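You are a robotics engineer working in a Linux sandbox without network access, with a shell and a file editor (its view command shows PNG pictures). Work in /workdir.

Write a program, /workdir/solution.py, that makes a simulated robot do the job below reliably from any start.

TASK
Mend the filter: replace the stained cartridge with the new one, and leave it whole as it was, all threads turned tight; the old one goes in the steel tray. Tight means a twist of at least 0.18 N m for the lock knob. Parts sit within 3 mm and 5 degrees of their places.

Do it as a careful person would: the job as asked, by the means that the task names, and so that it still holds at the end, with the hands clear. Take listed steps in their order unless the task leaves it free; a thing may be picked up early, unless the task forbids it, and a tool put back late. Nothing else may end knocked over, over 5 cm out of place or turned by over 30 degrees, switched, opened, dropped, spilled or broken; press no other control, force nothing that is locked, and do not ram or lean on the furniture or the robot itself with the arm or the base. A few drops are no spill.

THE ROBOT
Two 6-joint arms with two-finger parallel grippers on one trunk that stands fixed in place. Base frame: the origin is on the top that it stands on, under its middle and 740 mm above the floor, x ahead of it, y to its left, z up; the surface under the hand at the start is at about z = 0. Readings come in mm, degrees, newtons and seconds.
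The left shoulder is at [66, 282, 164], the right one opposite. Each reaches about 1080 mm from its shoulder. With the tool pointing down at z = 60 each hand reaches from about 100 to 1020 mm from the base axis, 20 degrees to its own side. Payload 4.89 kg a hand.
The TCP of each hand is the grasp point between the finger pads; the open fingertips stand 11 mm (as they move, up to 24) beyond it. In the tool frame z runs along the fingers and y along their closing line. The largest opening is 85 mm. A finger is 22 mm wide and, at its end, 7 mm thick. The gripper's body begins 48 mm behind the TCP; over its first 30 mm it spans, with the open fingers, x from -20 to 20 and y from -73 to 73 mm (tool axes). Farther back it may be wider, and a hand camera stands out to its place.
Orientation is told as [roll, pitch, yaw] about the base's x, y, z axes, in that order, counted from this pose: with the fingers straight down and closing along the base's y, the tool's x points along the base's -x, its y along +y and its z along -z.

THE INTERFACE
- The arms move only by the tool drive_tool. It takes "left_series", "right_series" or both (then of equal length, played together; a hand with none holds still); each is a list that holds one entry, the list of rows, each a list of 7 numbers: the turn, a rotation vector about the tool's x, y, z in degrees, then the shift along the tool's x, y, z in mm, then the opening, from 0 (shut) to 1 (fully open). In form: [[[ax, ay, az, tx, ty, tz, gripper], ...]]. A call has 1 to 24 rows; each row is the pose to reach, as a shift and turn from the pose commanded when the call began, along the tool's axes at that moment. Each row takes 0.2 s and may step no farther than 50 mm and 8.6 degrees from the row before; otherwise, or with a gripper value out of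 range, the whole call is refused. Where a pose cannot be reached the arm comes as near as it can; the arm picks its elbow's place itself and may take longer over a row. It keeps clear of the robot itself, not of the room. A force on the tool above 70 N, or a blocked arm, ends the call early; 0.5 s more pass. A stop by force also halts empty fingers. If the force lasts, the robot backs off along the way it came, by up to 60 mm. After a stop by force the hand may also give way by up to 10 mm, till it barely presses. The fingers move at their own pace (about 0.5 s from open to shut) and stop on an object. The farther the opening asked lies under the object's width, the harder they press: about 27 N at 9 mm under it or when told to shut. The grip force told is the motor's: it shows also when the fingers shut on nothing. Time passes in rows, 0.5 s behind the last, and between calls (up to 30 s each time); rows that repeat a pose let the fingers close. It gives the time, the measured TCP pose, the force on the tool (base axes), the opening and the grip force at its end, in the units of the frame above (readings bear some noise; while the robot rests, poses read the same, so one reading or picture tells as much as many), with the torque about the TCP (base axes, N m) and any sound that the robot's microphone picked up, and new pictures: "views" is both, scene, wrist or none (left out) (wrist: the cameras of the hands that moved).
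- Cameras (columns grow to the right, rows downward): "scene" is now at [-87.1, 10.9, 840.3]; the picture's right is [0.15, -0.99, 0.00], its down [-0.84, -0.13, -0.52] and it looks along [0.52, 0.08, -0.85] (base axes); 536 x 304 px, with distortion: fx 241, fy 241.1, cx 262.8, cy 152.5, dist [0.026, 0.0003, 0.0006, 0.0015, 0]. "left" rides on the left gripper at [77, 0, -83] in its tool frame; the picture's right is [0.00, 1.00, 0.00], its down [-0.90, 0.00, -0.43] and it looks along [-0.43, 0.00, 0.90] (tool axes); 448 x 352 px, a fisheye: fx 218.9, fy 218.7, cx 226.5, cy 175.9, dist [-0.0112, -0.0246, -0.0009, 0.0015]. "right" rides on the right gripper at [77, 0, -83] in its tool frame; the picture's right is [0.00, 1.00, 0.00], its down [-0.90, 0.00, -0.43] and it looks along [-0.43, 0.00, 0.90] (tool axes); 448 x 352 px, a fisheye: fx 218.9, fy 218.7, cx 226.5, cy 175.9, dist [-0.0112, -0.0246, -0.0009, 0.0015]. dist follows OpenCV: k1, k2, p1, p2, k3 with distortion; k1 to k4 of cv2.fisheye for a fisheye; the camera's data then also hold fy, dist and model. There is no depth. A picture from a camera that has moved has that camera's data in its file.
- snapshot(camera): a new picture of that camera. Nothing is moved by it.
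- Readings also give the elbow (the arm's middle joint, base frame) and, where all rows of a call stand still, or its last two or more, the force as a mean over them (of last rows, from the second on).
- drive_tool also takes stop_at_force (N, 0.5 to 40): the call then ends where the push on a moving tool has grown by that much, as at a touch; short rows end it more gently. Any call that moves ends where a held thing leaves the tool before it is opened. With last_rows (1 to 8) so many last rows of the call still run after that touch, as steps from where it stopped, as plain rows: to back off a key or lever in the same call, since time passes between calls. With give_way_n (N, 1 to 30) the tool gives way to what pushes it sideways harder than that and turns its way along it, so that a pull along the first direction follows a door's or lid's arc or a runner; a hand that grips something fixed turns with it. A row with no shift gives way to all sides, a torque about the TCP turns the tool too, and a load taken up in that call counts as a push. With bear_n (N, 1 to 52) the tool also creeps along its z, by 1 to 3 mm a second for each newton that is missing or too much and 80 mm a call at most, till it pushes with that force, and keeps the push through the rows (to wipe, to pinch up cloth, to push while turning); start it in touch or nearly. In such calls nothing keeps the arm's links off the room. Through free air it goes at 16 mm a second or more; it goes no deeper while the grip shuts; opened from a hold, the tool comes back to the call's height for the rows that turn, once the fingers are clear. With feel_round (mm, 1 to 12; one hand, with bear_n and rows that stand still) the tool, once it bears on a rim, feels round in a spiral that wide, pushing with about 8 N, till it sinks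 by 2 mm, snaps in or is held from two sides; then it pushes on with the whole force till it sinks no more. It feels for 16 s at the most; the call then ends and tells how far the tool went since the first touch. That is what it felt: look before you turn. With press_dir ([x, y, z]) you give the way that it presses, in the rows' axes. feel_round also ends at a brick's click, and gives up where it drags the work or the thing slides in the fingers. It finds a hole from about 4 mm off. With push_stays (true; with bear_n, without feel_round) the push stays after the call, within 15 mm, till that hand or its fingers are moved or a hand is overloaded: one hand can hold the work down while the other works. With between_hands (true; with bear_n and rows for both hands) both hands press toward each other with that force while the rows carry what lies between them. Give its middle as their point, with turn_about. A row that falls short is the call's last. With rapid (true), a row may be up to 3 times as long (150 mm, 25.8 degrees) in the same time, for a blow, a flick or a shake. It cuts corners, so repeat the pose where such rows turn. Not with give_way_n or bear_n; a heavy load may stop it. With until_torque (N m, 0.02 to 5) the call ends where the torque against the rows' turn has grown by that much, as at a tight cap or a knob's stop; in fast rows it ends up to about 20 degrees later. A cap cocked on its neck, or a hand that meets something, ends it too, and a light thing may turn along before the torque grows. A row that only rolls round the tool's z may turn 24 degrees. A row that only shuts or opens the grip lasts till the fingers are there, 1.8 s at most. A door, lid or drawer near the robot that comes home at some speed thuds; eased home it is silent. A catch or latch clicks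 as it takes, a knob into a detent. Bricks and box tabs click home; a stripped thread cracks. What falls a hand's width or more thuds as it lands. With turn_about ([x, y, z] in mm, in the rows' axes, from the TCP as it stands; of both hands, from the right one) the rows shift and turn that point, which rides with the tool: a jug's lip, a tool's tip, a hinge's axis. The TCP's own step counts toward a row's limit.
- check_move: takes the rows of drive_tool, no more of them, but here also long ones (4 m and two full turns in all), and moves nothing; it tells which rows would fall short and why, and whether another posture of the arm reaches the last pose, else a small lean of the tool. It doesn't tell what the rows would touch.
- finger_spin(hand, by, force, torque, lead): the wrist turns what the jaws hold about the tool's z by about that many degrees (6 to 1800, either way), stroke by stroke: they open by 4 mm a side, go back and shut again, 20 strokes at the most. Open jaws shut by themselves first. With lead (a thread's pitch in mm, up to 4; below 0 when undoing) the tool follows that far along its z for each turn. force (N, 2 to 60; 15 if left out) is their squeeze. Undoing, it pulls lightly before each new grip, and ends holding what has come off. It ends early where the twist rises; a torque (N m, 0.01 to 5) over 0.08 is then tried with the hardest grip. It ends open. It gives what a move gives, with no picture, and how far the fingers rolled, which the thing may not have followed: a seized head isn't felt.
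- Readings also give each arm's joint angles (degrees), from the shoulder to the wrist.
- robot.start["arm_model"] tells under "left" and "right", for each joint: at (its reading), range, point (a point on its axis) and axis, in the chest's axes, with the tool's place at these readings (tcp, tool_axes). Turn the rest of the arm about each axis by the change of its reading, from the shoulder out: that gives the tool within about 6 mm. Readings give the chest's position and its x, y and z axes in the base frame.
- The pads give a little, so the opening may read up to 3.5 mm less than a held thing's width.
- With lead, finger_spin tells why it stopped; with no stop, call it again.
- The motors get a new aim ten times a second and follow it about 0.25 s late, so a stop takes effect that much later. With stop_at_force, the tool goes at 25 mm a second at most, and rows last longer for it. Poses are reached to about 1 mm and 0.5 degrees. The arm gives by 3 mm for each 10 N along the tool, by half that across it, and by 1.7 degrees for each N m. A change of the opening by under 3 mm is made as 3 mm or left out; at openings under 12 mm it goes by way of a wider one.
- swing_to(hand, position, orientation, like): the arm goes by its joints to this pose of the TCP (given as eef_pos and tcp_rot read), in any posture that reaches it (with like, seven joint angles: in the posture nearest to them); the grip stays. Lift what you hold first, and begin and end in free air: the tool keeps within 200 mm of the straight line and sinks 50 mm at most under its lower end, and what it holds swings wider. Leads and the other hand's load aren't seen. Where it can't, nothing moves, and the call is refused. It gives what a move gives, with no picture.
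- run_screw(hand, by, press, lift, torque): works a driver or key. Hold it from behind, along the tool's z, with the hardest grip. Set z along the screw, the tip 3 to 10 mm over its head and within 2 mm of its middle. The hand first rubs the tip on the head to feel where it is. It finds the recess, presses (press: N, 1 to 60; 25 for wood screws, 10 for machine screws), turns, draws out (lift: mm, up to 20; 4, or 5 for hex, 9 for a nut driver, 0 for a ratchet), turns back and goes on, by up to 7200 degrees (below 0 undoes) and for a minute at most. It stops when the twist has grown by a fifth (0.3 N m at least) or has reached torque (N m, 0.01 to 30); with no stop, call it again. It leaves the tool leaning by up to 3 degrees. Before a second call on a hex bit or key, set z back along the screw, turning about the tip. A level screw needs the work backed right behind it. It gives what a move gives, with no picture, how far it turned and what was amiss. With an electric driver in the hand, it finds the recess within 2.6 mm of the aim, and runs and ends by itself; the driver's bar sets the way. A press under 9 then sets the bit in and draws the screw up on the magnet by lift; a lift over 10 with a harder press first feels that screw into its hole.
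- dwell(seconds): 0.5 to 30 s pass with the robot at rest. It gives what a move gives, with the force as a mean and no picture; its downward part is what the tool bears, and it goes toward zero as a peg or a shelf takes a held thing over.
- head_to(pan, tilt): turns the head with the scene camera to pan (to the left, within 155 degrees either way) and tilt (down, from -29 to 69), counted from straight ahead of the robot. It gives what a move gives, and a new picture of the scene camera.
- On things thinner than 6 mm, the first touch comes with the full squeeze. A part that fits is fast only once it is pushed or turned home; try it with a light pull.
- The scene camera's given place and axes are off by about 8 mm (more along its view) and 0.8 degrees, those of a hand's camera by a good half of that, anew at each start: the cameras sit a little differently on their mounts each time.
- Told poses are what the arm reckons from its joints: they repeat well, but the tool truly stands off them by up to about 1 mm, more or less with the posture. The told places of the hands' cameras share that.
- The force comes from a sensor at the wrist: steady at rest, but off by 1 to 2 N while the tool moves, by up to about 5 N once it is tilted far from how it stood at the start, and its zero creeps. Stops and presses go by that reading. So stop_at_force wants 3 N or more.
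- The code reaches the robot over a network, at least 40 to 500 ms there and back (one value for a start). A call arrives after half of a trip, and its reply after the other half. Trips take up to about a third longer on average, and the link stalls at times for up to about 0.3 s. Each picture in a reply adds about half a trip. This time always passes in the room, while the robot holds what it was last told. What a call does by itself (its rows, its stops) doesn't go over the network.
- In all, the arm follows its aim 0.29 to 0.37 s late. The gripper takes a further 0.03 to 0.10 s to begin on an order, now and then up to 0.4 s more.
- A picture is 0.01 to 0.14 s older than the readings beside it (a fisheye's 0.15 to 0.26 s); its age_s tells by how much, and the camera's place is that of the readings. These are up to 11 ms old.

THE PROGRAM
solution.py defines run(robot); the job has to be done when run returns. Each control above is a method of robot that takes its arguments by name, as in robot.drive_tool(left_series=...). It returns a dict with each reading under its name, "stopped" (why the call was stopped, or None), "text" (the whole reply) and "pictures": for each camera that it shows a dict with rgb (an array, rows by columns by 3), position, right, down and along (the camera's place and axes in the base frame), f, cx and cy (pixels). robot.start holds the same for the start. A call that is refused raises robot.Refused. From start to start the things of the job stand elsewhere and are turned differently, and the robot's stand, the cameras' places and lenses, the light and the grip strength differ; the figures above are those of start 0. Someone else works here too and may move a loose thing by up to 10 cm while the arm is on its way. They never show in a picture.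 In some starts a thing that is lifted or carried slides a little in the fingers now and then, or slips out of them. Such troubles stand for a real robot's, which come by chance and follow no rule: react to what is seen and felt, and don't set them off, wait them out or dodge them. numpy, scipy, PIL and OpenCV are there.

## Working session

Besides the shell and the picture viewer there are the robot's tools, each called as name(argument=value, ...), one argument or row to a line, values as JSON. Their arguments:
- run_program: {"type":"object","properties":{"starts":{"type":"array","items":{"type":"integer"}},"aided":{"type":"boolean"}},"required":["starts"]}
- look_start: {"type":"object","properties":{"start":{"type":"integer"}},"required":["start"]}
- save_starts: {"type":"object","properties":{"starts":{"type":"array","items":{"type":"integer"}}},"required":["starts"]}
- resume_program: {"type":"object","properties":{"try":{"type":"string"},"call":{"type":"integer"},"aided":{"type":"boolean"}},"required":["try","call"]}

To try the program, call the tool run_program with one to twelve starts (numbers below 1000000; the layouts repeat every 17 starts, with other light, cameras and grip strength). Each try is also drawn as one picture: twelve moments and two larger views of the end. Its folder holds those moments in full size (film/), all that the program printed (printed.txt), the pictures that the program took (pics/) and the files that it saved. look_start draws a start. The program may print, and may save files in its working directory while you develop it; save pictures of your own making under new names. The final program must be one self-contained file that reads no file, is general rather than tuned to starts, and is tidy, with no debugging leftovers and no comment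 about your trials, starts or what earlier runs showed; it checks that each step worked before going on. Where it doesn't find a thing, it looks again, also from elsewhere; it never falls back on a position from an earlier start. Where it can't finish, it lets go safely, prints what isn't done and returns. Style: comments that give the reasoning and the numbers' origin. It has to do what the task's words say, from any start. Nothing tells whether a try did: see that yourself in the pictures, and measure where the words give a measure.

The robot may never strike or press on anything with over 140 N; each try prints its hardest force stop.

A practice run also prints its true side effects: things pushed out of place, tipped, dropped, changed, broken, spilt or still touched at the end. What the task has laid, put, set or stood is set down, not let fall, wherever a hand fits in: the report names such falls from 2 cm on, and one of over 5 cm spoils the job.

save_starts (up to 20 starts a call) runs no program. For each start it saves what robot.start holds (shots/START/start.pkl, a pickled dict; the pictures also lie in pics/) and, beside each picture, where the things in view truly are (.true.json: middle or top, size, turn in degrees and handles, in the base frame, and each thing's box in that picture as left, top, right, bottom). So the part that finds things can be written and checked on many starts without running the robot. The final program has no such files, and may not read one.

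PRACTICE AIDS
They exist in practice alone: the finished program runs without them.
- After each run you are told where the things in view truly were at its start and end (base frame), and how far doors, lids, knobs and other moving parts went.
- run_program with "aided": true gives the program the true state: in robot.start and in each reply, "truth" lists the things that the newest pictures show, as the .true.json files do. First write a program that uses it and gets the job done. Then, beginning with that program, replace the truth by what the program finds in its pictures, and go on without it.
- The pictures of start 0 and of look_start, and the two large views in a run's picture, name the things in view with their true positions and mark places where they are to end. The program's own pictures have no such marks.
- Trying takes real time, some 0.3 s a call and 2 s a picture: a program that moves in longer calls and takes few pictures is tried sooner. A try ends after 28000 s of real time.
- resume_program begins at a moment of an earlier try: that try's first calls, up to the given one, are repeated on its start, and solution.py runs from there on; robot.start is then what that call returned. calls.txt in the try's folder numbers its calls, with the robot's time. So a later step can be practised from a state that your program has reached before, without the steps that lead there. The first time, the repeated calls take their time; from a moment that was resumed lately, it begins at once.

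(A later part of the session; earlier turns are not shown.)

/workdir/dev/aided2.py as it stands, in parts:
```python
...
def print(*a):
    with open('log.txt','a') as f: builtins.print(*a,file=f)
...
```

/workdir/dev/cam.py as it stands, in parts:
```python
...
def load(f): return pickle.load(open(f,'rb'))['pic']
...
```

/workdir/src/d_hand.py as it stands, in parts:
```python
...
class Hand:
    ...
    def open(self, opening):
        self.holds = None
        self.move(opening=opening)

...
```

```bash
cd /workdir && cat src/c_bench.py src/d_hand.py
```

```text
# ----------------------------------------------------------------------------------- room

def fingertip(width):
    """How far the fingertips stand beyond the TCP: the linkage swings them out as it shuts."""
    return np.interp(width, [0, 16, 33, 54, 70, 85], [24, 24, 23, 20.6, 17, 11])


def hand_points(width):
    """Points that fill the hand at this opening, in its own axes."""
    def box(x, y, z, spacing=12):
        sides = [np.linspace(a, b, int(abs(b - a) / spacing) + 2) for a, b in (x, y, z)]
        return np.stack(np.meshgrid(*sides), -1).reshape(-1, 3)

    half, tip = width / 2, fingertip(width)
    finger = np.vstack([box((-11, 11), (half, half + 8), (tip, tip - 15)),
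                        box((-12, 12), (half, half + 14), (tip - 15, tip - 37)),
                        box((-19, 19), (half, half + 28), (tip - 45, -48))])
    body = box((-40, 40), (-40, 40), (-78, -180), 20)
    return np.vstack([finger, finger * [1, -1, 1], body[np.hypot(body[:, 0], body[:, 1]) < 46],
                      box((-20, 20), (-half - 30, half + 30), (-48, -78), 15),  # palm and knuckles
                      box((40, 97), (-20, 20), (-68, -110), 15),                # camera
                      box((-55, 55), (-55, 55), (-190, -280), 30)])             # wrist


class Bench:
    """What stands where. Known things are sets of upright cylinders (x, y, radius, foot, top);
    everything else is the ground on which no picture showed bare bench."""

    def __init__(self, axis, spout):
        self.grid = Grid(axis - [330, 520], axis + [250, 520], 5)
        self.rest = None
        # Toward the spout's foot and to the left of that: the base with its lugs, the stack,
        # the spout's block, inlet and riser, its arch and its outlet.
        shape = [(0, 0, 63, 0, 24), (0, 72, 13, 0, 12), (0, -72, 13, 0, 12), (0, 0, 39, 0, 168),
                 (76, 0, 24, 0, 32), (76, 28, 12, 0, 24), (76, 0, 9, 0, 140), (76, -90, 10, 102, 140)]
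        shape += [(76, side, 10, 125, 142) for side in range(-10, -90, -10)]
        self.things = {"filter": self.turned(shape, axis, spout)}

    @staticmethod
    def turned(shape, place, turn):
        shape = np.array(shape, float)
        shape[:, :2] = place + shape[:, :1] * heading(turn) + shape[:, 1:2] * heading(turn + 90)
        return shape

    def set_part(self, part, place):
        self.things[part] = self.turned([(0, 0, part.widest, 0, part.height)], place, 0)

    def set_tray(self, place, turn):
        wall = [(TRAY_HALF, along, 5, 0, TRAY_RIM) for along in np.linspace(-60, 60, 11)]
        self.things["tray"] = np.vstack([self.turned(wall, place, turn + side) for side in range(0, 360, 90)])
        self.tray_floor = self.turned([(0, 0, TRAY_HALF, 0, TRAY_FLOOR)], place, 0)

    def map_rest(self, views):
        """Ground is free where any view shows bare bench or one of the known things on it."""
        free = np.zeros(self.grid.xy.shape[:2], bool)
        for view in views:
            explained = view.bare.astype(np.uint8)
            for x, y, radius, foot, top in np.vstack([*self.things.values(), self.tray_floor]):
                rim = [x, y] + (radius + 20) * heading(np.arange(0, 360, 30))  # 20: its shadow
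                outline = view.project(np.vstack([at(rim, foot), at(rim, top)])).astype(np.int32)
                if foot == 0 and top < 40:  # a tall thing hides ground that other views must tell
                    cv2.fillConvexPoly(explained, cv2.convexHull(outline), 1)
            free |= view.sample(explained & view.lit, at(self.grid.xy, 0)) > 0.5
        for x, y, radius, foot, _ in np.vstack(list(self.things.values())):
            free |= (apart(self.grid.xy, (x, y)) < radius + 22) & (foot == 0)
        free = ~ndimage.binary_opening(~np.pad(free, 2))[2:-2, 2:-2]
        free[[0, -1]] = free[:, [0, -1]] = False
        self.rest = (ndimage.distance_transform_edt(free) - ndimage.distance_transform_edt(~free)) * self.grid.cell

    def clearance(self, points, without=None):
        """Each point's distance from everything but one part. The things of the other kits
        are up to 50 high and the leaflets lean back, so the rest is taken to narrow upward."""
        cells = np.moveaxis((points[..., :2] - self.grid.xy[0, 0]) / self.grid.cell, -1, 0)
        room = ndimage.map_coordinates(self.rest, cells, order=1, mode="nearest")
        room = room + 0.35 * np.maximum(points[..., 2] - 50, 0)
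        for x, y, radius, foot, top in np.vstack([v for k, v in self.things.items() if k is not without]):
            beside = np.maximum(apart(points, (x, y)) - radius, 0)
            over = np.maximum(np.maximum(points[..., 2] - top, foot - points[..., 2]), 0)
            room = np.minimum(room, np.hypot(beside, over))
        return room


# --------------------------------------------------------------------------------- moving

def tool_axes(yaw, lean=0.0, roll=0.0):
    """A lean tips the wrist toward the bearing yaw, which brings the camera over the fingers."""
    return Rotation.from_euler("xyz", [roll, lean, yaw], degrees=True).as_matrix() @ np.diag([-1.0, 1.0, -1.0])


Pose = namedtuple("Pose", "place yaw lean opening")


class Hand:
    """One arm. Rows count from the commanded pose, which the robot doesn't tell, so that is
    kept here as aim. Its yaw isn't wrapped: the wrist has under a full turn of travel."""

    ROLL = 162  # of the wrist's 175 degrees to either side

    def __init__(self, robot, side):
        self.robot, self.side, self.sign = robot, side, 1 if side == "left" else -1
        first_joint = robot.start["arm_model"][side]["point"][0]
        self.base = (robot.start["chest position"] + first_joint @ np.array(robot.start["chest axes"]))[:2]
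        self.holds = None
        self.read(robot.start)
        self.aim = Pose(self.place, 0.0, 0.0, 85.0)
        self.resync()

    def read(self, reply):
        def reading(name):
            return np.array(reply[f"{self.side}_{name}"], float)

        self.place, self.force, self.width = reading("eef_pos"), reading("contact_force"), reading("grip_width")
        self.twist, self.text = reading("moment")[2], reply["text"]
        roll, lean, yaw = reading("tcp_rot")
        joints = reading("joint angles")
        rough = self.sign * (joints[-1] - joints[0])
        self.axes, self.yaw = tool_axes(yaw, lean, roll), rough + wrap(yaw - rough)

    def resync(self, turn=True):
        """Take the commanded pose from the readings; the arm gives by 0.3 mm a newton along
        the tool and by half that across it."""
        give = self.axes @ ([0.15, 0.15, 0.3] * (self.force @ self.axes))
        self.aim = self.aim._replace(place=self.place - give)
        if turn:
            self.aim, self.aim_axes = self.aim._replace(yaw=self.yaw), self.axes

    def middle_yaw(self, place):
        """The yaw at which the wrist is in the middle of its travel, with the tool over place.
        The wrist stands 133 mm beside the plane of the arm."""
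        x, y = place[:2] - self.base
        return np.degrees(np.arctan2(y, x) + self.sign * np.arcsin(min(1, 133.3 / np.hypot(x, y))))

    def reachable_yaw(self, yaw, place):
        middle = self.middle_yaw(place)
        return middle + np.clip(wrap(yaw - middle), -self.ROLL, self.ROLL)

    def outside(self, places, radius=270):
        """Places moved out from the arm's base to where the upright tool reaches them."""
        places = np.array(places, float)
        stretch = np.maximum(1, radius / apart(places, self.base))[..., None]
        places[..., :2] = self.base + (places[..., :2] - self.base) * stretch
        return places

    def line(self, start, end, step):
        """Poses from start to end, within a row's limits and not cutting close by the arm's base."""
        turn = np.hypot(end.yaw - start.yaw, end.lean - start.lean)
        count = int(max(1, np.ceil(np.linalg.norm(end.place - start.place) / step), np.ceil(turn / 8)))
        radius = min(270, apart(start.place, self.base), apart(end.place, self.base))
        while True:
            places = self.outside(np.linspace(start.place, end.place, count + 1), radius)
            if np.linalg.norm(np.diff(places, axis=0), axis=1).max() < 48:
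                break
            count += 1
        yaws, leans = np.linspace(start.yaw, end.yaw, count + 1), np.linspace(start.lean, end.lean, count + 1)
        return [Pose(*pose, end.opening) for pose in zip(places, yaws, leans)][1:]

    def series(self, rows):
        return {f"{self.side}_series": [[[float(value) for value in row] for row in rows]]}

    def rows(self, poses):
        return [[*Rotation.from_matrix(self.aim_axes.T @ tool_axes(pose.yaw, pose.lean)).as_rotvec(degrees=True),
                 *(pose.place - self.aim.place) @ self.aim_axes, min(1, pose.opening / 85)] for pose in poses]

    def can_reach(self, *ends):
        poses = [self.aim]
        for end in ends:
            poses += self.line(poses[-1], end, 45)
        poses = poses[::-1][::len(poses) // 24 + 1][::-1]
        return "fall short" not in self.robot.check_move(**self.series(self.rows(poses)))["text"]

    def drive(self, rows, end, **options):
        """One call, which should bring the hand to end. False if something stopped it on the way."""
        reply = self.robot.drive_tool(**self.series(rows), **options)
        self.read(reply)
        self.aim, self.aim_axes = end, tool_axes(end.yaw, end.lean)
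        stopped = reply["stopped"]
        turned_off = np.degrees(Rotation.from_matrix(self.axes.T @ self.aim_axes).magnitude())
        short = "bear_n" not in options and (np.linalg.norm(self.place - end.place) > 10 or turned_off > 4)
        if stopped or short or "bear_n" in options:
            self.resync(turn=turned_off > 0.5)
        if self.holds and self.width < 2 * self.holds.radius - 6:  # the pads give by 3.5 at most
            part, self.holds = self.holds, None
            raise Amiss(f"the {part.name} slipped out of the fingers")
        if (stopped and not options) or (short and not stopped):
            raise Trouble(f"the {self.side} arm didn't get to its aim ({stopped or 'out of reach'})")
        return not stopped

    def move(self, place=None, step=45, rest=0, stop_at_force=None, **changes):
        """Go straight to a pose; what isn't named stays. False if it touched something first."""
        end = self.aim._replace(place=self.aim.place if place is None else np.array(place, float), **changes)
        poses = self.line(self.aim, end, step) + [end] * rest
        options = {"stop_at_force": stop_at_force} if stop_at_force else {}
        return all(self.drive(self.rows(batch), batch[-1], **options)
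                   for batch in (poses[i:i + 24] for i in range(0, len(poses), 24)))

    def to_height(self, z, **how):
        return self.move(at(self.aim.place, z), **how)

    def lower(self, z, force=5, step=10):
        """Go down by feel. Short rows go slower, for where a hard touch is due."""
        return self.to_height(z, stop_at_force=force, step=step)

    def settle(self, place):
        """In free air, take out the up to 1 mm by which the arm misses its aim."""
        for _ in range(4):
            if apart(self.place, place) < 0.25 and abs(self.place[2] - place[2]) < 0.6:
                return
            self.aim = self.aim._replace(place=self.place)
            self.move(place, rest=1)

    def roll(self, by, pitch=0.0, step=23, **options):
        """Turn the upright tool counterclockwise, rising as a thread of that pitch would."""
        turns = np.linspace(0, by, int(np.ceil(abs(by) / step)) + 1)[1:]
        rows = [[0, 0, -turn, 0, 0, -pitch * turn / 360, min(1, self.aim.opening / 85)] for turn in turns]
        end = self.aim._replace(place=self.aim.place + [0, 0, pitch * by / 360], yaw=self.aim.yaw + by)
        return not rows or self.drive(rows, end, **options)

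    def bear(self, force, **options):
        """Push along the fingers with this force, for some 3 s."""
        self.drive(self.rows([self.aim] * 14), self.aim, bear_n=force, **options)

    def open(self, opening):
        self.holds = None
        self.move(opening=opening)

    def grip(self, part):
        """Shut the fingers and tell whether they stopped on something of the part's width."""
        self.move(opening=0, rest=1)
        self.holds = part if abs(self.width - 2 * part.radius) < 4 else None
        return self.holds is part

    def picture(self):
        return self.robot.snapshot(camera=self.side)["pictures"][self.side]
```

```bash
cd /workdir && cat dev/aided2.py; cat dev/data.py dev/pm.py dev/mont.py
```

```text
import numpy as np, cv2, pickle, json, builtins
def print(*a):
    with open('log.txt','a') as f: builtins.print(*a,file=f)
from scipy.spatial.transform import Rotation as Rot
DOWN=np.diag([-1.,1.,-1.])
def rpy(r=0,p=0,y=0): return Rot.from_euler('xyz',[r,p,y],degrees=True).as_matrix()@DOWN
class Short(Exception): pass
class Hand:
    def __init__(s,robot,side):
        s.robot=robot; s.side=side; s.sign=1 if side=='left' else -1
        s.take(robot.start); s.opening=s.width if s.squeeze<5 else 0; s.sync(); s.lean=round(s.r[side+'_tcp_rot'][1]/5)*5
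    def take(s,r):
        h=s.side; s.r=r
        s.pos=np.array(r[h+'_eef_pos'],float); s.axes=rpy(*r[h+'_tcp_rot']); s.width=r[h+'_grip_width']; s.force=np.array(r[h+'_contact_force']); s.moment=np.array(r[h+'_moment'])
        s.squeeze=r[h+'_finger_force']; s.q=r[h+'_joint angles']
    def sync(s):
        s.aim=s.pos.copy(); s.aim_axes=s.axes.copy()
        rough=s.sign*(s.q[6]-s.q[0]); y=s.r[s.side+'_tcp_rot'][2]
        s.yaw=y+360*round((rough-y)/360)
    def mid_yaw(s,p):
        dx,dy=p[0]-60,p[1]-420*s.sign
        return np.degrees(np.arctan2(dy,dx)+s.sign*np.arcsin(min(1,133.3/np.hypot(dx,dy))))
    def show(s,tag=''):
        r=s.r;h=s.side
        st=r['stopped'] or ''
        if "row's line" in st: st='TOUCH'
        print(f"{tag:6s} t={r['t']} p={r[h+'_eef_pos']} rot={r[h+'_tcp_rot']} F={r[h+'_contact_force']} Mz={r[h+'_moment'][2]} w={r[h+'_grip_width']} ff={r[h+'_finger_force']} {st}", [l for l in r['text'].split('\n') if not l.startswith(('left','right','chest','head','t:','stop'))] or '')
    def play(s,poses,tag='',**kw):
        while poses:
            ch,poses=poses[:24],poses[24:]
            rows=[[*np.degrees(Rot.from_matrix(s.aim_axes.T@rpy(0,l,y)).as_rotvec()),*(s.aim_axes.T@(q-s.aim)),min(1,g/85)] for q,y,l,g in ch]
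            rows=[[float(v) for v in r] for r in rows]
            a0=s.aim.copy()
            r=s.robot.drive_tool(**{s.side+'_series':[rows]},**kw); s.take(r)
            s.aim,s.yaw,s.lean,s.opening=ch[-1]; s.aim_axes=rpy(0,s.lean,s.yaw)
            if tag or r['stopped']: s.show(tag)
            if r['stopped'] and "row's line" in r['stopped']:
                d=(s.aim-a0)/np.linalg.norm(s.aim-a0); s.aim=a0+d*((s.pos-a0)@d); break
            if 'bear_n' in kw and not r['stopped']:
                s.aim=s.pos+s.axes[:,2]*0.35*kw['bear_n']; s.loose=True; break
            if r['stopped'] or 'give_way_n' in kw:
                s.sync(); break
            if np.linalg.norm(s.pos-s.aim)>14 or np.degrees(Rot.from_matrix(s.axes.T@s.aim_axes).magnitude())>3:
                s.sync(); print(r['text']); raise Short()
            if np.linalg.norm(s.force)<3: s.aim=s.aim+0.7*(s.pos-s.aim)
        return r
    def go(s,p=None,yaw=None,g=None,lean=None,step=45,astep=8,hold=0,tag='',**kw):
        p=s.aim if p is None else np.array(p,float); yaw=s.yaw if yaw is None else yaw; lean=s.lean if lean is None else lean
        g=s.opening if g is None else g
        d=np.linalg.norm(p-s.aim)
        n=int(max(1,np.ceil(d/step),np.ceil(np.hypot(yaw-s.yaw,lean-s.lean)/astep)))
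        poses=[(s.aim+(p-s.aim)*k/n, s.yaw+(yaw-s.yaw)*k/n,s.lean+(lean-s.lean)*k/n,g) for k in range(1,n+1)]
        return s.play(poses+[poses[-1]]*hold,tag,**kw)
    def roll(s,by,lead=0,astep=23,g=None,tag='',hold=0,**kw):
        g=s.opening if g is None else g
        n=int(np.ceil(abs(by)/astep))
        rows=[[0.,0.,float(-by*k/n),0.,0.,float(-lead*by*k/n/360),float(min(1,g/85))] for k in range(1,n+1)]
        r=s.robot.drive_tool(**{s.side+'_series':[rows+rows[-1:]*hold]},**kw); s.take(r)
        s.aim=s.aim+s.aim_axes[:,2]*rows[-1][5]; s.aim_axes=s.aim_axes@Rot.from_euler('z',-by,degrees=True).as_matrix(); s.yaw+=by; s.opening=g
        if r['stopped'] or 'bear_n' in kw or 'give_way_n' in kw: s.sync()
        if tag or r['stopped']: s.show(tag)
        return r
def truth(r,name):
    for t in (r.get('truth') or []):
        if t['name']==name: return t
def tr(r,*names):
    for n in names:
        t=truth(r,n)
        if t: print('   TRUE',n,t.get('centre'),t['yaw'],t.get('tilt'),t.get('foot_top_z'))
def look(a,name,*names):
    r=a.robot.snapshot(camera=a.side); pic=r['pictures'][a.side]
    pickle.dump(dict(pic=pic,p=a.pos,R=a.axes,w=a.width,truth=r.get('truth')),open(name+'.pkl','wb'))
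    tr(r,*names)
    return r
def spin(a,**kw):
    r=a.robot.finger_spin(hand=a.side,**kw); a.take(r); a.sync(); a.show('spin'); a.opening=a.width if a.squeeze<5 else 0
    return r
N='new cartridge';C='sealing collar';H='filter housing';K='lock knob';O='stained cartridge';T='steel tray'
W={}
class Lost(Exception): pass
def note(r):
    for t in r.get('truth') or []:
        n=t['name']
        if n=='filter scrap': n=T; t=dict(t,centre=[*t['top'][:2],14])
        if n in (N,C,H,K,O,T): W[n]=t
cnt=[0]
def see(a,name,*names):
    cnt[0]+=1
    r=look(a,f'{cnt[0]:02d}_{name}'); note(r)
    for n in names:
        t=truth(r,n)
        if t: print('   ',name,n,'t',a.r['t'],'at',t['centre'],'rel',np.round(np.array(t['centre'])-a.pos,1).tolist(),t['yaw'],t.get('tilt'),t.get('foot_top_z'),'w',a.width)
        else: print('   ',name,n,'unseen')
def held(a,n,name):
    see(a,name,n)
    if a.width<10:
        builtins.print('LOST',n,name,a.r['t']); print('LOST',n,a.r['text'][-200:]); a.go(a.aim+[0,0,10],g=85,hold=5); a.go([a.aim[0],a.aim[1],330],hold=2); see(a,'lost',n); raise Lost()
def xy(n): return np.array(W[n]['centre'][:2],float)
def at(p,z): return [p[0],p[1],z]
def spot(F,taken):
    best=None
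    for x in range(130,int(F[0])+50,10):
        for y in range(int(F[1])-260,int(F[1])+330,10):
            p=np.array([x,y],float)
            if np.hypot(x-60,y-420)<260 or np.hypot(x,y)<170: continue
            c=min([np.linalg.norm(p-F)-65,np.linalg.norm(p-xy(T))-90,np.linalg.norm(p-xy(N))-40,np.linalg.norm(p-F-[77,-60])-50]+[np.linalg.norm(p-q)-45 for q in taken])
            s=min(c,75)-0.05*np.linalg.norm(p-F)
            if best is None or s>best[0]: best=(s,p)
    return best[1]
def put(a,n,p,z,top):
    a.go(at(p,top),tag='carry'); held(a,n,'carried')
    a.go(at(p,z+15),tag='down'); a.go(at(p,z-10),stop_at_force=4); held(a,n,'down')
    a.go(g=a.width+24); a.go(at(p,z+50),hold=1); see(a,'parked',n); a.go(at(p,240))
def take(a,n,z,w):
    for h in (240,z+90,z+35):
        p=xy(n); a.go(at(p,max(h,a.aim[2] if np.linalg.norm(a.aim[:2]-p)>10 else 0)),g=w+24,hold=1); see(a,'near',n)
    p=xy(n); a.go(at(p,z+35)); a.go(at(p,z),hold=1); see(a,'around',n); a.go(g=0,tag='grip'); held(a,n,'gripped')
    return p
def run(robot):
    note(robot.start)
    F=xy(K); b=Hand(robot,'right')
    if b.pos[1]>F[1]-490: b.go([b.pos[0],F[1]-490,b.pos[2]])
    a=Hand(robot,'left')
    try: job(a,F)
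    except Lost: pass
def job(a,F):
    m=a.mid_yaw(F)
    a.go([a.aim[0],a.aim[1],390])
    for dy in (200,0,-200):
        a.go([F[0]+60,F[1]+dy,390],0,hold=1); see(a,'survey')
    a.go(at(F,290),0,hold=1); see(a,'cal')
    a.roll(m+150-a.yaw,hold=1); see(a,'cal')
    a.go(at(F,200),hold=1); see(a,'cal')
    a.roll(-120,hold=1); see(a,'cal')
    a.roll(-120,hold=1); see(a,'cal')
    a.roll(m-162-a.yaw,g=50); a.go(at(F,176))
    for i in range(10):
        a.go(g=0)
        a.roll(m+162-a.yaw,lead=1.25)
        if i>=6:
            z=a.aim.copy(); a.go(z+[0,0,3],tag='pull')
            if a.force[2]>-3: break
            a.go(z)
        a.go(g=46); a.roll(m-162-a.yaw)
    held(a,K,'off')
    a.go(at(F,205),tag='lift'); held(a,K,'lifted'); a.roll(-a.yaw)
    pk=spot(F,[]); put(a,K,pk,26,205)
    a.go(at(F,240),g=65); a.go(at(F,190),hold=1); see(a,'near',H); a.go(at(F,156)); a.go(g=0,tag='grip'); held(a,H,'gripped')
    a.go(at(F,230),tag='lift'); held(a,H,'half'); a.go(at(F,315),tag='lift'); held(a,H,'lifted')
    ph=spot(F,[pk]); put(a,H,ph,132,315)
    a.go(at(F,240),g=55); a.go(at(F,170),hold=1); see(a,'near',C); a.go(at(F,136)); a.go(g=0,tag='grip'); held(a,C,'gripped')
    a.go(at(F,205),tag='lift'); held(a,C,'lifted')
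    pc=spot(F,[pk,ph]); put(a,C,pc,29,205)
    a.go(at(F,240),g=75); a.go(at(F,125),hold=1); see(a,'near',O); a.go(at(F,119),step=2); a.go(g=0,tag='grip'); held(a,O,'gripped')
    a.go(at(F,190),tag='lift'); held(a,O,'half'); a.go(at(F,268),tag='lift'); held(a,O,'lifted')
    a.go(at(xy(T),268),hold=1); see(a,'tray',T)
    put(a,O,xy(T),91,268)
    p=take(a,N,87,54); a.go(at(p,150),tag='lift'); held(a,N,'half'); a.go(at(p,265),tag='lift'); held(a,N,'lifted')
    a.go(at(F,262),tag='carry'); a.go(at(F,262)); held(a,N,'over')
    a.go(at(F,110),stop_at_force=6,tag='in'); held(a,N,'in'); a.go(g=75); a.go(at(F,170),hold=1); see(a,'after',N); a.go(at(F,240))
    p=take(a,C,29,30); a.go(at(p,205),tag='lift'); held(a,C,'lifted'); a.go(at(F,205),tag='carry'); a.go(at(F,205)); held(a,C,'over')
    a.go(at(F,125),stop_at_force=5,tag='in'); a.go(hold=14,bear_n=26,tag='press'); held(a,C,'in'); a.go(a.pos+[0,0,1]); a.go(g=55); a.go(at(F,180),hold=1); see(a,'after',C); a.go(at(F,240))
    p=take(a,H,133,42); a.go(at(p,315),tag='lift'); held(a,H,'lifted'); a.go(at(F,315),tag='carry'); a.go(at(F,315)); held(a,H,'over')
    a.go(at(F,148),stop_at_force=6,tag='in'); held(a,H,'in'); a.go(g=65); a.go(at(F,200),hold=1); see(a,'after',H); a.go(at(F,240))
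    p=take(a,K,26,33); a.go(at(p,205),tag='lift'); held(a,K,'lifted'); a.go(at(F,205),tag='carry'); a.roll(m+160-a.yaw); a.go(at(F,205)); held(a,K,'over')
    a.go(at(F,170),stop_at_force=4,tag='in'); held(a,K,'in'); a.roll(-320,lead=1.25,tag='screw'); held(a,K,'in')
    a.go(g=60); a.go(at(F,240))
import pickle,glob,os,sys,numpy as np
sys.path.insert(0,'/workdir/src')
def frames(run):
    out=[]
    for f in sorted(glob.glob(run+'/[0-9]*.pkl')):
        d=pickle.load(open(f,'rb')); d['tag']=os.path.basename(f)[3:-4]; d['n']=int(os.path.basename(f)[:2]); d['file']=f
        d['T']={t['name']:t for t in d['truth'] or []}; out.append(d)
    return out
RUNS=sorted(glob.glob('/workdir/runs/014_*')+glob.glob('/workdir/runs/015_*'))
import sys,pickle,glob,numpy as np,cv2
from PIL import Image, ImageDraw
# pm.py out scale cols crop(u0,v0,u1,v1|-) pkls...
out,sc,cols,crop=sys.argv[1],float(sys.argv[2]),int(sys.argv[3]),sys.argv[4]; ims=[]
for f in sys.argv[5:]:
    d=pickle.load(open(f,'rb')); im=Image.fromarray(d['pic']['rgb']).rotate(180)
    if crop!='-': im=im.crop(eval(crop))
    im=im.resize((int(im.width*sc),int(im.height*sc)),Image.LANCZOS)
    ImageDraw.Draw(im).text((3,3),f.replace('runs/','')[-34:],fill=(255,255,0)); ims.append(im)
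w=max(i.width for i in ims);h=max(i.height for i in ims)
W=Image.new('RGB',(w*min(cols,len(ims)),h*((len(ims)+cols-1)//cols)))
for k,i in enumerate(ims): W.paste(i,(w*(k%cols),h*(k//cols)))
W.save(out)
import sys
from PIL import Image, ImageDraw
# mont.py out scale cols files...
out,sc,cols=sys.argv[1],float(sys.argv[2]),int(sys.argv[3]); fs=sys.argv[4:]
ims=[]
for f in fs:
    im=Image.open(f).convert('RGB')
    if im.size==(448,352): im=im.rotate(180)
    im=im.resize((int(im.width*sc),int(im.height*sc)),Image.LANCZOS)
    ImageDraw.Draw(im).text((3,3),f[-40:],fill=(255,255,0)); ims.append(im)
w=max(i.width for i in ims);h=max(i.height for i in ims)
W=Image.new('RGB',(w*min(cols,len(ims)),h*((len(ims)+cols-1)//cols)))
for k,i in enumerate(ims): W.paste(i,(w*(k%cols),h*(k//cols)))
W.save(out)
```

```bash
cd /workdir && ls runs; ls runs/015_start17 | head -80; cat runs/015_start17/log.txt | cut -c1-200 | head -120; cat dev/cam.py
```

```text
002_start0
003_start0
004_start0
005_start0
006_start0
007_start0
008_start0
009_start0
010_start0
011_start0
012_start0
013_start5
014_start1
014_start10
014_start11
014_start12
014_start14
014_start15
014_start16
014_start2
014_start3
014_start4
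014_start7
014_start8
015_start17
015_start18
015_start19
015_start20
015_start21
015_start25
015_start27
015_start28
015_start29
015_start31
015_start32
015_start33
01_survey.pkl
02_survey.pkl
03_survey.pkl
04_cal.pkl
05_cal.pkl
06_cal.pkl
07_cal.pkl
08_cal.pkl
09_off.pkl
10_lifted.pkl
11_carried.pkl
12_down.pkl
13_parked.pkl
14_near.pkl
15_gripped.pkl
16_half.pkl
17_lifted.pkl
18_carried.pkl
19_down.pkl
20_parked.pkl
21_near.pkl
22_gripped.pkl
23_lifted.pkl
24_carried.pkl
25_down.pkl
26_parked.pkl
27_near.pkl
28_gripped.pkl
29_half.pkl
30_lifted.pkl
31_tray.pkl
32_carried.pkl
33_down.pkl
34_parked.pkl
35_near.pkl
36_near.pkl
37_near.pkl
38_around.pkl
39_gripped.pkl
40_half.pkl
41_lifted.pkl
42_over.pkl
43_in.pkl
44_after.pkl
45_near.pkl
46_near.pkl
47_near.pkl
48_around.pkl
49_gripped.pkl
50_lifted.pkl
51_over.pkl
52_in.pkl
53_after.pkl
54_near.pkl
55_near.pkl
56_near.pkl
57_around.pkl
58_gripped.pkl
59_lifted.pkl
60_over.pkl
61_in.pkl
62_after.pkl
63_near.pkl
64_near.pkl
65_near.pkl
66_around.pkl
67_gripped.pkl
68_lifted.pkl
69_over.pkl
70_in.pkl
71_in.pkl
calls.txt
film
film.png
log.txt
pics
printed.txt
solution.py
pull   t=89.1 p=[354.9, 69.6, 186.4] rot=[0.2, 0.1, 128.9] F=[0.2, 0.5, -0.3] Mz=0.01 w=32.3 ff=24.2  
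    off lock knob t 89.1 at [355.0, 70.0, 170.0] rel [0.1, 0.4, -16.4] 19.0 0 [161.0, 179.0] w 32.3
lift   t=90.2 p=[355.1, 70.1, 205.0] rot=[0.2, 0.1, 128.9] F=[0.1, 0.5, -0.2] Mz=0.0 w=32.3 ff=23.9  
    lifted lock knob t 90.2 at [355.0, 70.0, 188.0] rel [-0.1, -0.1, -17.0] 19.0 0 [179.0, 197.0] w 32.3
carry  t=94.1 p=[240.3, -10.2, 205.2] rot=[0.0, 0.1, -0.1] F=[0.3, 0.4, 0.2] Mz=-0.01 w=32.3 ff=23.7  
    carried lock knob t 94.1 at [241.0, -10.0, 188.0] rel [0.7, 0.2, -17.2] -110.0 0 [179.0, 197.0] w 32.3
down   t=95.7 p=[240.0, -9.6, 41.4] rot=[0.0, 0.1, -0.1] F=[0.1, 0.1, 0.4] Mz=0.0 w=32.3 ff=23.4  
       t=97.3 p=[240.1, -9.8, 25.9] rot=[0.0, 0.1, -0.1] F=[0.1, 0.2, 1.3] Mz=0.01 w=32.3 ff=23.7 TOUCH 
    down lock knob t 97.3 at [240.0, -10.0, 9.0] rel [-0.1, -0.2, -16.9] -110.0 0 [0.0, 18.0] w 32.3
    parked lock knob t 99.9 at [240.0, -10.0, 9.0] rel [0.1, 0.4, -67.2] -110.0 0 [0.0, 18.0] w 56.6
    near filter housing t 104.4 at [355.0, 70.0, 87.0] rel [0.6, 0.0, -103.3] -90.0 0 [24.0, 150.0] w 65.7
grip   t=107.2 p=[355.0, 69.5, 156.1] rot=[0.0, 0.0, -0.1] F=[0.0, 0.2, 0.2] Mz=0.0 w=42.2 ff=23.8  
    gripped filter housing t 107.2 at [355.0, 70.0, 87.0] rel [0.0, 0.5, -69.1] -90.0 0 [24.0, 150.0] w 42.2
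lift   t=108.4 p=[355.0, 70.5, 229.9] rot=[0.0, 0.0, -0.1] F=[0.0, 0.2, -1.1] Mz=-0.01 w=42.2 ff=23.6  
    half filter housing t 108.4 at [355.0, 71.0, 161.0] rel [0.0, 0.5, -68.9] -90.0 0 [98.0, 224.0] w 42.2
lift   t=109.7 p=[355.3, 69.7, 314.8] rot=[0.0, 0.0, -0.1] F=[-0.3, 0.3, -1.0] Mz=0.0 w=42.2 ff=23.9  
    lifted filter housing t 109.7 at [355.0, 70.0, 246.0] rel [-0.3, 0.3, -68.8] -90.0 0 [183.0, 309.0] w 42.2
carry  t=111.5 p=[240.4, 150.4, 315.2] rot=[0.0, 0.0, -0.1] F=[-0.1, 0.1, -1.2] Mz=0.0 w=42.2 ff=23.3  
    carried filter housing t 111.5 at [240.0, 150.0, 246.0] rel [-0.4, -0.4, -69.2] -90.0 0 [183.0, 309.0] w 42.2
down   t=113.1 p=[239.3, 150.2, 147.3] rot=[0.0, 0.0, -0.1] F=[-0.5, -0.1, -0.5] Mz=0.01 w=42.2 ff=23.9  
       t=114.7 p=[240.4, 149.8, 131.9] rot=[0.0, 0.0, -0.1] F=[-0.2, -0.2, 1.3] Mz=0.01 w=42.2 ff=23.8 TOUCH 
    down filter housing t 114.7 at [240.0, 150.0, 63.0] rel [-0.4, 0.2, -68.9] -90.0 0 [0.0, 126.0] w 42.2
    parked filter housing t 117.3 at [240.0, 150.0, 63.0] rel [0.1, 0.2, -118.9] -90.0 0 [0.0, 126.0] w 66.5
    near sealing collar t 121.4 at [355.0, 70.0, 116.0] rel [0.2, 0.4, -53.9] -90.0 0 [107.0, 125.0] w 55.5
grip   t=124.2 p=[355.0, 70.2, 136.5] rot=[0.0, 0.0, -0.1] F=[-0.3, 0.1, 0.2] Mz=0.02 w=30.0 ff=24.3  ['heard: pop']
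    gripped sealing collar t 124.2 at [355.0, 71.0, 116.0] rel [0.0, 0.8, -20.5] -90.0 0 [107.0, 125.0] w 30.0
lift   t=125.5 p=[355.1, 70.2, 205.4] rot=[0.0, 0.0, -0.1] F=[-0.3, 0.0, 0.0] Mz=-0.01 w=30.0 ff=24.0  
    lifted sealing collar t 125.5 at [355.0, 70.0, 185.0] rel [-0.1, -0.2, -20.4] -90.0 0 [176.0, 194.0] w 30.0
carry  t=127.3 p=[290.1, -130.5, 205.0] rot=[0.0, 0.0, -0.1] F=[0.2, 0.1, 0.2] Mz=-0.01 w=30.0 ff=23.7  
    carried sealing collar t 127.3 at [290.0, -130.0, 184.0] rel [-0.1, 0.5, -21.0] -90.0 0 [175.0, 194.0] w 30.0
down   t=129.0 p=[289.7, -130.2, 43.8] rot=[0.0, 0.0, -0.1] F=[0.3, 0.1, 0.0] Mz=0.02 w=30.0 ff=23.4  
       t=130.6 p=[290.2, -130.2, 29.2] rot=[0.0, 0.0, -0.1] F=[0.3, 0.3, 1.3] Mz=0.0 w=30.0 ff=23.6 TOUCH 
    down sealing collar t 130.6 at [290.0, -130.0, 9.0] rel [-0.2, 0.2, -20.2] -90.0 0 [0.0, 18.0] w 30.0
    parked sealing collar t 133.2 at [290.0, -130.0, 9.0] rel [-0.3, -0.6, -70.0] -90.0 0 [0.0, 18.0] w 54.0
    near stained cartridge t 138.1 at [355.0, 70.0, 70.0] rel [-0.5, 0.3, -55.1] -90.0 0 [32.0, 107.0] w 74.9
grip   t=141.7 p=[354.8, 70.0, 119.4] rot=[-0.1, -0.1, -0.1] F=[-0.4, 0.2, 0.8] Mz=-0.01 w=54.0 ff=23.2  
    gripped stained cartridge t 141.7 at [355.0, 70.0, 70.0] rel [0.2, 0.0, -49.4] -90.0 0 [32.0, 107.0] w 54.0
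lift   t=142.9 p=[354.8, 70.4, 189.4] rot=[0.0, 0.0, -0.1] F=[-0.2, 0.0, -0.7] Mz=0.01 w=54.0 ff=23.8  
    half stained cartridge t 142.9 at [355.0, 71.0, 140.0] rel [0.2, 0.6, -49.4] -90.0 0 [102.0, 177.0] w 54.0
lift   t=144.1 p=[355.1, 70.4, 268.1] rot=[-0.1, 0.0, -0.1] F=[-0.1, 0.4, -1.3] Mz=0.0 w=54.0 ff=23.2  
    lifted stained cartridge t 144.1 at [355.0, 71.0, 218.0] rel [-0.1, 0.6, -50.1] -90.0 0 [181.0, 256.0] w 54.0
    tray steel tray t 146.2 at [415.0, 242.0, 14.0] rel [0.7, 0.3, -254.3] -86.0 0 [0.0, 28.0] w 54.0
carry  t=147.2 p=[415.4, 241.8, 267.9] rot=[-0.1, -0.1, -0.1] F=[-0.7, -0.1, -1.0] Mz=0.0 w=54.0 ff=24.2  
    carried stained cartridge t 147.2 at [415.0, 242.0, 218.0] rel [-0.4, 0.2, -49.9] -90.0 0 [180.0, 255.0] w 54.0
down   t=148.8 p=[415.4, 241.5, 105.9] rot=[-0.1, 0.0, -0.1] F=[-0.1, 0.2, -0.8] Mz=0.0 w=54.0 ff=23.2  
       t=150.4 p=[415.2, 242.0, 91.5] rot=[-0.1, -0.2, -0.1] F=[-0.4, 0.5, 0.9] Mz=0.0 w=54.0 ff=23.6 TOUCH 
    down stained cartridge t 150.4 at [415.0, 242.0, 42.0] rel [-0.2, 0.0, -49.5] -90.0 0 [4.0, 79.0] w 54.0
    parked stained cartridge t 153.0 at [415.0, 242.0, 42.0] rel [0.3, 0.1, -99.1] -90.0 0 [4.0, 79.0] w 78.3
    near new cartridge t 156.8 at [388.0, -69.0, 38.0] rel [0.2, -0.4, -202.3] 160.0 0 [0.0, 75.0] w 78.3
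    near new cartridge t 158.2 at [388.0, -69.0, 38.0] rel [-0.2, 0.7, -138.8] 160.0 0 [0.0, 75.0] w 78.3
    near new cartridge t 159.6 at [388.0, -69.0, 38.0] rel [-0.7, 0.0, -83.8] 160.0 0 [0.0, 75.0] w 78.3
    around new cartridge t 161.8 at [388.0, -69.0, 38.0] rel [0.2, -0.1, -49.4] 160.0 0 [0.0, 75.0] w 78.3
grip   t=163.9 p=[387.8, -68.8, 87.8] rot=[-0.1, -0.2, -0.1] F=[-0.1, 0.2, 0.7] Mz=0.02 w=53.2 ff=23.2  
    gripped new cartridge t 163.9 at [388.0, -68.0, 38.0] rel [0.2, 0.8, -49.8] 160.0 0 [0.0, 75.0] w 53.2
lift   t=165.1 p=[388.4, -68.6, 149.1] rot=[-0.1, -0.1, -0.1] F=[0.2, 0.2, -0.9] Mz=0.0 w=53.2 ff=23.9  
    half new cartridge t 165.1 at [388.0, -68.0, 99.0] rel [-0.4, 0.6, -50.1] 161.0 0 [61.0, 136.0] w 53.2
lift   t=166.5 p=[388.3, -69.4, 265.0] rot=[-0.1, -0.1, -0.1] F=[-0.2, 0.4, -0.8] Mz=0.02 w=53.2 ff=23.9  
    lifted new cartridge t 166.5 at [388.0, -69.0, 215.0] rel [-0.3, 0.4, -50.0] 161.0 0 [178.0, 253.0] w 53.2
carry  t=168.3 p=[354.5, 69.7, 262.4] rot=[-0.1, -0.2, -0.1] F=[-0.1, 0.4, -0.8] Mz=0.01 w=53.2 ff=23.9  
    over new cartridge t 169.2 at [355.0, 70.0, 212.0] rel [-0.4, 0.1, -49.7] 161.0 0 [174.0, 249.0] w 53.2
in     t=176.1 p=[355.2, 69.6, 119.7] rot=[-0.1, -0.2, -0.1] F=[0.0, 0.4, 1.5] Mz=0.0 w=53.2 ff=23.7 TOUCH 
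    in new cartridge t 176.1 at [355.0, 70.0, 70.0] rel [-0.2, 0.4, -49.7] 161.0 0 [32.0, 107.0] w 53.2
    after new cartridge t 178.6 at [355.0, 70.0, 70.0] rel [0.2, -0.8, -99.7] 161.0 0 [32.0, 107.0] w 75.6
    near sealing collar t 181.8 at [290.0, -130.0, 9.0] rel [0.1, 0.4, -231.0] -90.0 0 [0.0, 18.0] w 54.3
    near sealing collar t 183.4 at [290.0, -130.0, 9.0] rel [-0.3, -0.3, -110.2] -90.0 0 [0.0, 18.0] w 54.3
    near sealing collar t 184.8 at [290.0, -130.0, 9.0] rel [-0.6, 0.3, -55.5] -90.0 0 [0.0, 18.0] w 54.3
    around sealing collar t 187.0 at [290.0, -130.0, 9.0] rel [-0.3, 0.0, -19.9] -90.0 0 [0.0, 18.0] w 54.3
grip   t=188.3 p=[290.4, -130.0, 28.8] rot=[-0.1, -0.2, -0.1] F=[-0.3, 0.2, 0.5] Mz=0.0 w=30.0 ff=24.3  
    gripped sealing collar t 188.3 at [290.0, -130.0, 9.0] rel [-0.4, 0.0, -19.8] -90.0 0 [0.0, 18.0] w 30.0
lift   t=189.9 p=[289.4, -130.1, 205.3] rot=[0.0, 0.0, -0.1] F=[-0.1, 0.3, -0.3] Mz=-0.01 w=30.0 ff=23.3  
    lifted sealing collar t 189.9 at [289.0, -130.0, 186.0] rel [-0.4, 0.1, -19.3] -90.0 0 [177.0, 195.0] w 30.0
carry  t=191.8 p=[354.6, 70.5, 204.9] rot=[0.0, 0.0, -0.1] F=[-0.3, 0.1, 0.3] Mz=0.0 w=30.0 ff=23.6  
    over sealing collar t 192.8 at [354.0, 71.0, 185.0] rel [-0.8, 0.7, -20.0] -90.0 0 [176.0, 194.0] w 30.0
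in     t=196.7 p=[355.9, 69.8, 137.2] rot=[0.0, 0.0, -0.1] F=[0.2, 0.4, 1.7] Mz=0.01 w=30.0 ff=23.4 TOUCH 
press  t=200.4 p=[355.7, 69.6, 134.5] rot=[0.0, -0.1, -0.1] F=[-5.3, 4.2, 24.9] Mz=0.0 w=30.0 ff=24.4  ['heard: snap']
    in sealing collar t 200.4 at [355.0, 70.0, 116.0] rel [-0.7, 0.4, -18.5] -90.0 0 [107.0, 125.0] w 30.0
    after sealing collar t 203.7 at [355.0, 70.0, 116.0] rel [1.1, -0.2, -64.1] -90.0 0 [107.0, 125.0] w 55.1
    near filter housing t 206.7 at [240.0, 150.0, 63.0] rel [-0.4, 0.4, -176.7] -90.0 0 [0.0, 126.0] w 66.1
    near filter housing t 207.9 at [240.0, 150.0, 63.0] rel [0.2, -0.5, -160.3] -90.0 0 [0.0, 126.0] w 66.1
    near filter housing t 209.3 at [240.0, 150.0, 63.0] rel [0.3, -0.1, -104.8] -90.0 0 [0.0, 126.0] w 66.1
    around filter housing t 211.5 at [240.0, 150.0, 63.0] rel [-0.4, 0.3, -70.4] -90.0 0 [0.0, 126.0] w 66.1
grip   t=212.9 p=[240.5, 149.6, 133.6] rot=[-0.1, -0.1, -0.1] F=[0.0, 0.9, 0.6] Mz=0.02 w=42.2 ff=23.8  
    gripped filter housing t 212.9 at [240.0, 150.0, 63.0] rel [-0.5, 0.4, -70.6] -90.0 0 [0.0, 126.0] w 42.2
lift   t=214.7 p=[240.1, 149.7, 314.2] rot=[-0.1, -0.1, -0.1] F=[0.0, 0.0, -1.2] Mz=0.01 w=42.2 ff=23.9  
    lifted filter housing t 214.7 at [240.0, 150.0, 244.0] rel [-0.1, 0.3, -70.2] -90.0 0 [181.0, 307.0] w 42.2
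carry  t=216.3 p=[354.9, 70.1, 314.9] rot=[-0.1, -0.1, -0.1] F=[-0.4, 0.4, -0.9] Mz=-0.01 w=42.2 ff=24.0  
    over filter housing t 217.5 at [354.0, 71.0, 245.0] rel [-0.7, 0.6, -70.0] -90.0 0 [182.0, 308.0] w 42.2
in     t=224.9 p=[355.0, 69.7, 157.3] rot=[-0.1, -0.2, -0.1] F=[-0.6, 0.6, 2.0] Mz=0.0 w=42.2 ff=23.7 TOUCH 
    in filter housing t 224.9 at [355.0, 70.0, 87.0] rel [0.0, 0.3, -70.3] -90.0 0 [24.0, 150.0] w 42.2
    after filter housing t 227.3 at [355.0, 70.0, 87.0] rel [-0.4, -0.7, -112.7] -90.0 0 [24.0, 150.0] w 65.7
    near lock knob t 230.1 at [240.0, -10.0, 9.0] rel [0.6, 0.0, -231.3] -110.0 0 [0.0, 18.0] w 57.8
    near lock knob t 231.7 at [240.0, -10.0, 9.0] rel [-0.3, 0.3, -106.6] -110.0 0 [0.0, 18.0] w 57.8
    near lock knob t 233.2 at [240.0, -10.0, 9.0] rel [0.0, 0.3, -51.8] -110.0 0 [0.0, 18.0] w 57.8
    around lock knob t 235.3 at [240.0, -10.0, 9.0] rel [-0.1, -0.1, -18.0] -110.0 0 [0.0, 18.0] w 57.8
grip   t=237.2 p=[240.0, -9.9, 27.1] rot=[-0.1, -0.2, -0.1] F=[-0.2, 0.4, 0.6] Mz=0.0 w=32.3 ff=23.8  
    gripped lock knob t 237.2 at [240.0, -10.0, 9.0] rel [0.0, -0.1, -18.1] -109.0 1 [0.0, 18.0] w 32.3
lift   t=238.8 p=[240.1, -10.2, 204.6] rot=[-0.1, -0.2, -0.1] F=[-0.4, 0.6, -0.1] Mz=-0.01 w=32.3 ff=23.0  
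    lifted lock knob t 238.8 at [240.0, -10.0, 187.0] rel [-0.1, 0.2, -17.6] -109.0 1 [177.0, 196.0] w 32.3
carry  t=240.4 p=[355.0, 70.5, 204.7] rot=[-0.1, -0.2, -0.1] F=[-0.2, -0.3, 0.0] Mz=-0.01 w=32.3 ff=23.5  
    over lock knob t 243.3 at [355.0, 70.0, 187.0] rel [0.2, 0.6, -17.6] 18.0 0 [178.0, 196.0] w 32.3
in     t=245.3 p=[354.9, 69.7, 184.0] rot=[0.4, 0.2, 127.3] F=[-0.3, 0.3, 0.8] Mz=0.02 w=32.3 ff=23.4 TOUCH 
    in lock knob t 245.3 at [355.0, 70.0, 166.0] rel [0.1, 0.3, -18.0] 18.0 0 [157.0, 175.0] w 32.3
screw  t=248.9 p=[354.9, 69.7, 182.7] rot=[0.1, 0.0, 167.6] F=[-0.3, 1.0, -0.1] Mz=0.05 w=32.3 ff=23.8  
    in lock knob t 248.9 at [355.0, 70.0, 165.0] rel [0.1, 0.3, -17.7] 59.0 0 [156.0, 174.0] w 32.3
import numpy as np, cv2, pickle, json
from PIL import Image
def proj(pic,P):
    A=np.array([pic['right'],pic['down'],pic['along']]); q=(np.asarray(P,float)-pic['position'])@A.T
    r=np.hypot(q[...,0],q[...,1])+1e-9; k=pic['dist']
    if pic['model']=='fisheye':
        t=np.arctan2(r,q[...,2]); s=t*(1+k[0]*t**2+k[1]*t**4+k[2]*t**6+k[3]*t**8)/r
    else:
        t=r/q[...,2]; s=(1+k[0]*t**2+k[1]*t**4)/q[...,2]
    return np.stack([pic['f']*q[...,0]*s+pic['cx'],pic['fy']*q[...,1]*s+pic['cy']],-1)
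def ortho(pic,c,z,half,res):
    g=np.arange(-half,half+res/2,res); X,Y=np.meshgrid(c[0]-g,c[1]-g,indexing='ij')
    uv=proj(pic,np.stack([X,Y,np.full_like(X,z)],-1)).astype(np.float32)
    return cv2.remap(pic['rgb'],uv[...,0],uv[...,1],cv2.INTER_CUBIC)
def load(f): return pickle.load(open(f,'rb'))['pic']
def ring(c,r,z,n=72):
    a=np.linspace(0,2*np.pi,n); return np.stack([c[0]+r*np.cos(a),c[1]+r*np.sin(a),np.full(n,z)],-1)
def overlay(pic,curves,sc=3,crop=None):
    im=cv2.resize(pic['rgb'],None,fx=sc,fy=sc,interpolation=cv2.INTER_CUBIC).copy()
    for P in curves:
        uv=(proj(pic,P)+0.5)*sc-0.5
        cv2.polylines(im,[np.round(uv*16).astype(np.int32)],False,(255,0,0),1,cv2.LINE_AA,4)
    if crop is not None:
        c,h=crop; u,v=(proj(pic,c)*sc).astype(int); im=cv2.copyMakeBorder(im,h,h,h,h,cv2.BORDER_CONSTANT)[v:v+2*h,u:u+2*h]
    return im[::-1,::-1]
```

```bash
cd /workdir && python -c "
import pickle,json
d=pickle.load(open('shots/0/start.pkl','rb'))
print({k:(type(v).__name__) for k,v in d.items()})
print(d['arm_model']['left'])
print(d['text'])
print({k:v for k,v in d['pictures']['left'].items() if k!='rgb'})
"; ls shots/0 shots/0/*; python -c "
import json,glob
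for f in sorted(glob.glob('/workdir/shots/0/**/*scene*.true.json',recursive=True)):
    for t in json.load(open(f)) if isinstance(json.load(open(f)),list) else json.load(open(f)).get('things',[]): print(t)
"
```

```text
{'stopped': 'NoneType', 'text': 'str', 't': 'float', 'left_eef_pos': 'list', 'left_tcp_rot': 'list', 'left_contact_force': 'list', 'left_moment': 'list', 'left_grip_width': 'float', 'left_finger_force': 'float', 'left_joint angles': 'list', 'left_elbow': 'list', 'right_eef_pos': 'list', 'right_tcp_rot': 'list', 'right_contact_force': 'list', 'right_moment': 'list', 'right_grip_width': 'float', 'right_finger_force': 'float', 'right_joint angles': 'list', 'right_elbow': 'list', 'chest position': 'list', 'chest axes': 'list', 'head pan, tilt': 'list', 'pictures': 'dict', 'arm_model': 'dict'}
{'at': [-2.29, -10.15, 0.0, 87.39, 77.27, 89.99, -2.29], 'range': [[-170.0, 170.0], [-95.0, 112.0], [0.0, 0.0], [2.0, 164.0], [-66.0, 273.0], [-170.0, 170.0], [-175.0, 175.0]], 'point': [[60.0, 420.0, 0.0], [65.5, 282.1, 0.0], [65.5, 282.1, 0.0], [-14.5, 410.0, 418.4], [367.5, 425.3, 504.9], [372.6, 298.4, 504.9], [472.5, 302.4, 405.0]], 'axis': [[0.0, 0.0, -1.0], [-0.04, 0.9992, 0.0], [0.0, 0.0, 0.0], [-0.04, 0.9992, 0.0], [0.04, -0.9992, 0.0], [0.9992, 0.04, 0.0005], [-0.0005, 0.0002, 1.0]], 'slides': [False, False, False, False, False, False, False], 'tcp': [472.6, 302.4, 262.9], 'tool_axes': [[-1.0, 0.0, -0.0005], [0.0, 1.0, -0.0002], [0.0005, -0.0002, -1.0]]}
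t: 0.0
left_eef_pos: [472.6, 302.6, 427.1]
left_tcp_rot: [0.0, 0.0, 0.0]
left_contact_force: [0.0, 0.0, 0.0]
left_moment: [0.0, 0.0, 0.0]
left_grip_width: 85.1
left_finger_force: 0.0
left_joint angles: [-2.3, -10.1, 0.0, 87.4, 77.3, 90.0, -2.3]
left_elbow: [-14.9, 410.1, 581.9]
right_eef_pos: [458.8, -121.7, 412.7]
right_tcp_rot: [0.0, 0.1, 0.1]
right_contact_force: [0.0, 0.0, 0.0]
right_moment: [0.0, 0.0, 0.0]
right_grip_width: 85.1
right_finger_force: 0.0
right_joint angles: [21.2, -0.9, 0.0, 81.2, 80.2, 90.0, 21.1]
right_elbow: [52.0, -416.1, 589.0]
chest position: [-0.0, 0.1, 164.0]
chest axes: [[1.0, 0.0, 0.0], [0.0, 1.0, 0.0], [0.0, 0.0, 1.0]]
head pan, tilt: [8.6, 58.6]
{'position': array([395.7, 302.8, 508.9]), 'right': array([ 7.e-04,  1.e+00, -8.e-04]), 'down': array([ 9.023e-01, -3.000e-04,  4.311e-01]), 'along': array([ 0.4311, -0.0011, -0.9023]), 'f': 218.9, 'cx': 226.5, 'cy': 175.9, 'fy': 218.7, 'dist': array([-0.0112, -0.0246, -0.0009,  0.0015]), 'model': 'fisheye', 'age_s': 0.222}
shots/0/start.pkl

shots/0:
pics
start.pkl

shots/0/pics:
000_left.json
000_left.png
000_left.true.json
000_right.json
000_right.png
000_right.true.json
000_scene.json
000_scene.png
000_scene.true.json
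{'name': 'new cartridge', 'centre': [388.0, -69.0, 38.0], 'size': [54.0, 54.0, 75.0], 'yaw': 160.0, 'tilt': 0, 'foot_top_z': [0.0, 75.0], 'box': [294, 149, 311, 172]}
{'name': 'filter housing', 'centre': [355.0, 70.0, 87.0], 'size': [78.0, 78.0, 126.0], 'yaw': -90.0, 'tilt': 0, 'foot_top_z': [24.0, 150.0], 'box': [254, 142, 276, 175]}
{'name': 'lock knob', 'centre': [355.0, 70.0, 159.0], 'size': [34.0, 32.0, 18.0], 'yaw': -90.0, 'tilt': 0, 'foot_top_z': [150.0, 168.0], 'box': [260, 141, 271, 152]}
{'name': 'stained cartridge', 'centre': [355.0, 70.0, 70.0], 'size': [54.0, 54.0, 75.0], 'yaw': -90.0, 'tilt': 0, 'foot_top_z': [32.0, 107.0], 'box': [258, 160, 272, 171]}
{'name': 'filter scrap', 'top': [415.0, 242.0, 4.0], 'size': [124.0, 124.0], 'yaw': -86.0}
{'name': 'leaflet', 'centre': [600.0, 51.0, 133.0], 'size': [420.0, 193.0, 265.0], 'yaw': -89.0, 'tilt': 0, 'foot_top_z': [0.0, 265.0], 'box': [224, 56, 342, 142]}
{'name': 'steel tray', 'centre': [415.0, 242.0, 14.0], 'size': [130.0, 130.0, 28.0], 'yaw': -86.0, 'tilt': 0, 'foot_top_z': [0.0, 28.0], 'box': [205, 133, 242, 164]}
{'name': 'enamel dish', 'centre': [415.0, -305.0, 25.0], 'size': [130.0, 85.0, 50.0], 'yaw': -90.0, 'tilt': 0, 'foot_top_z': [0.0, 50.0], 'box': [345, 149, 387, 179]}
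```

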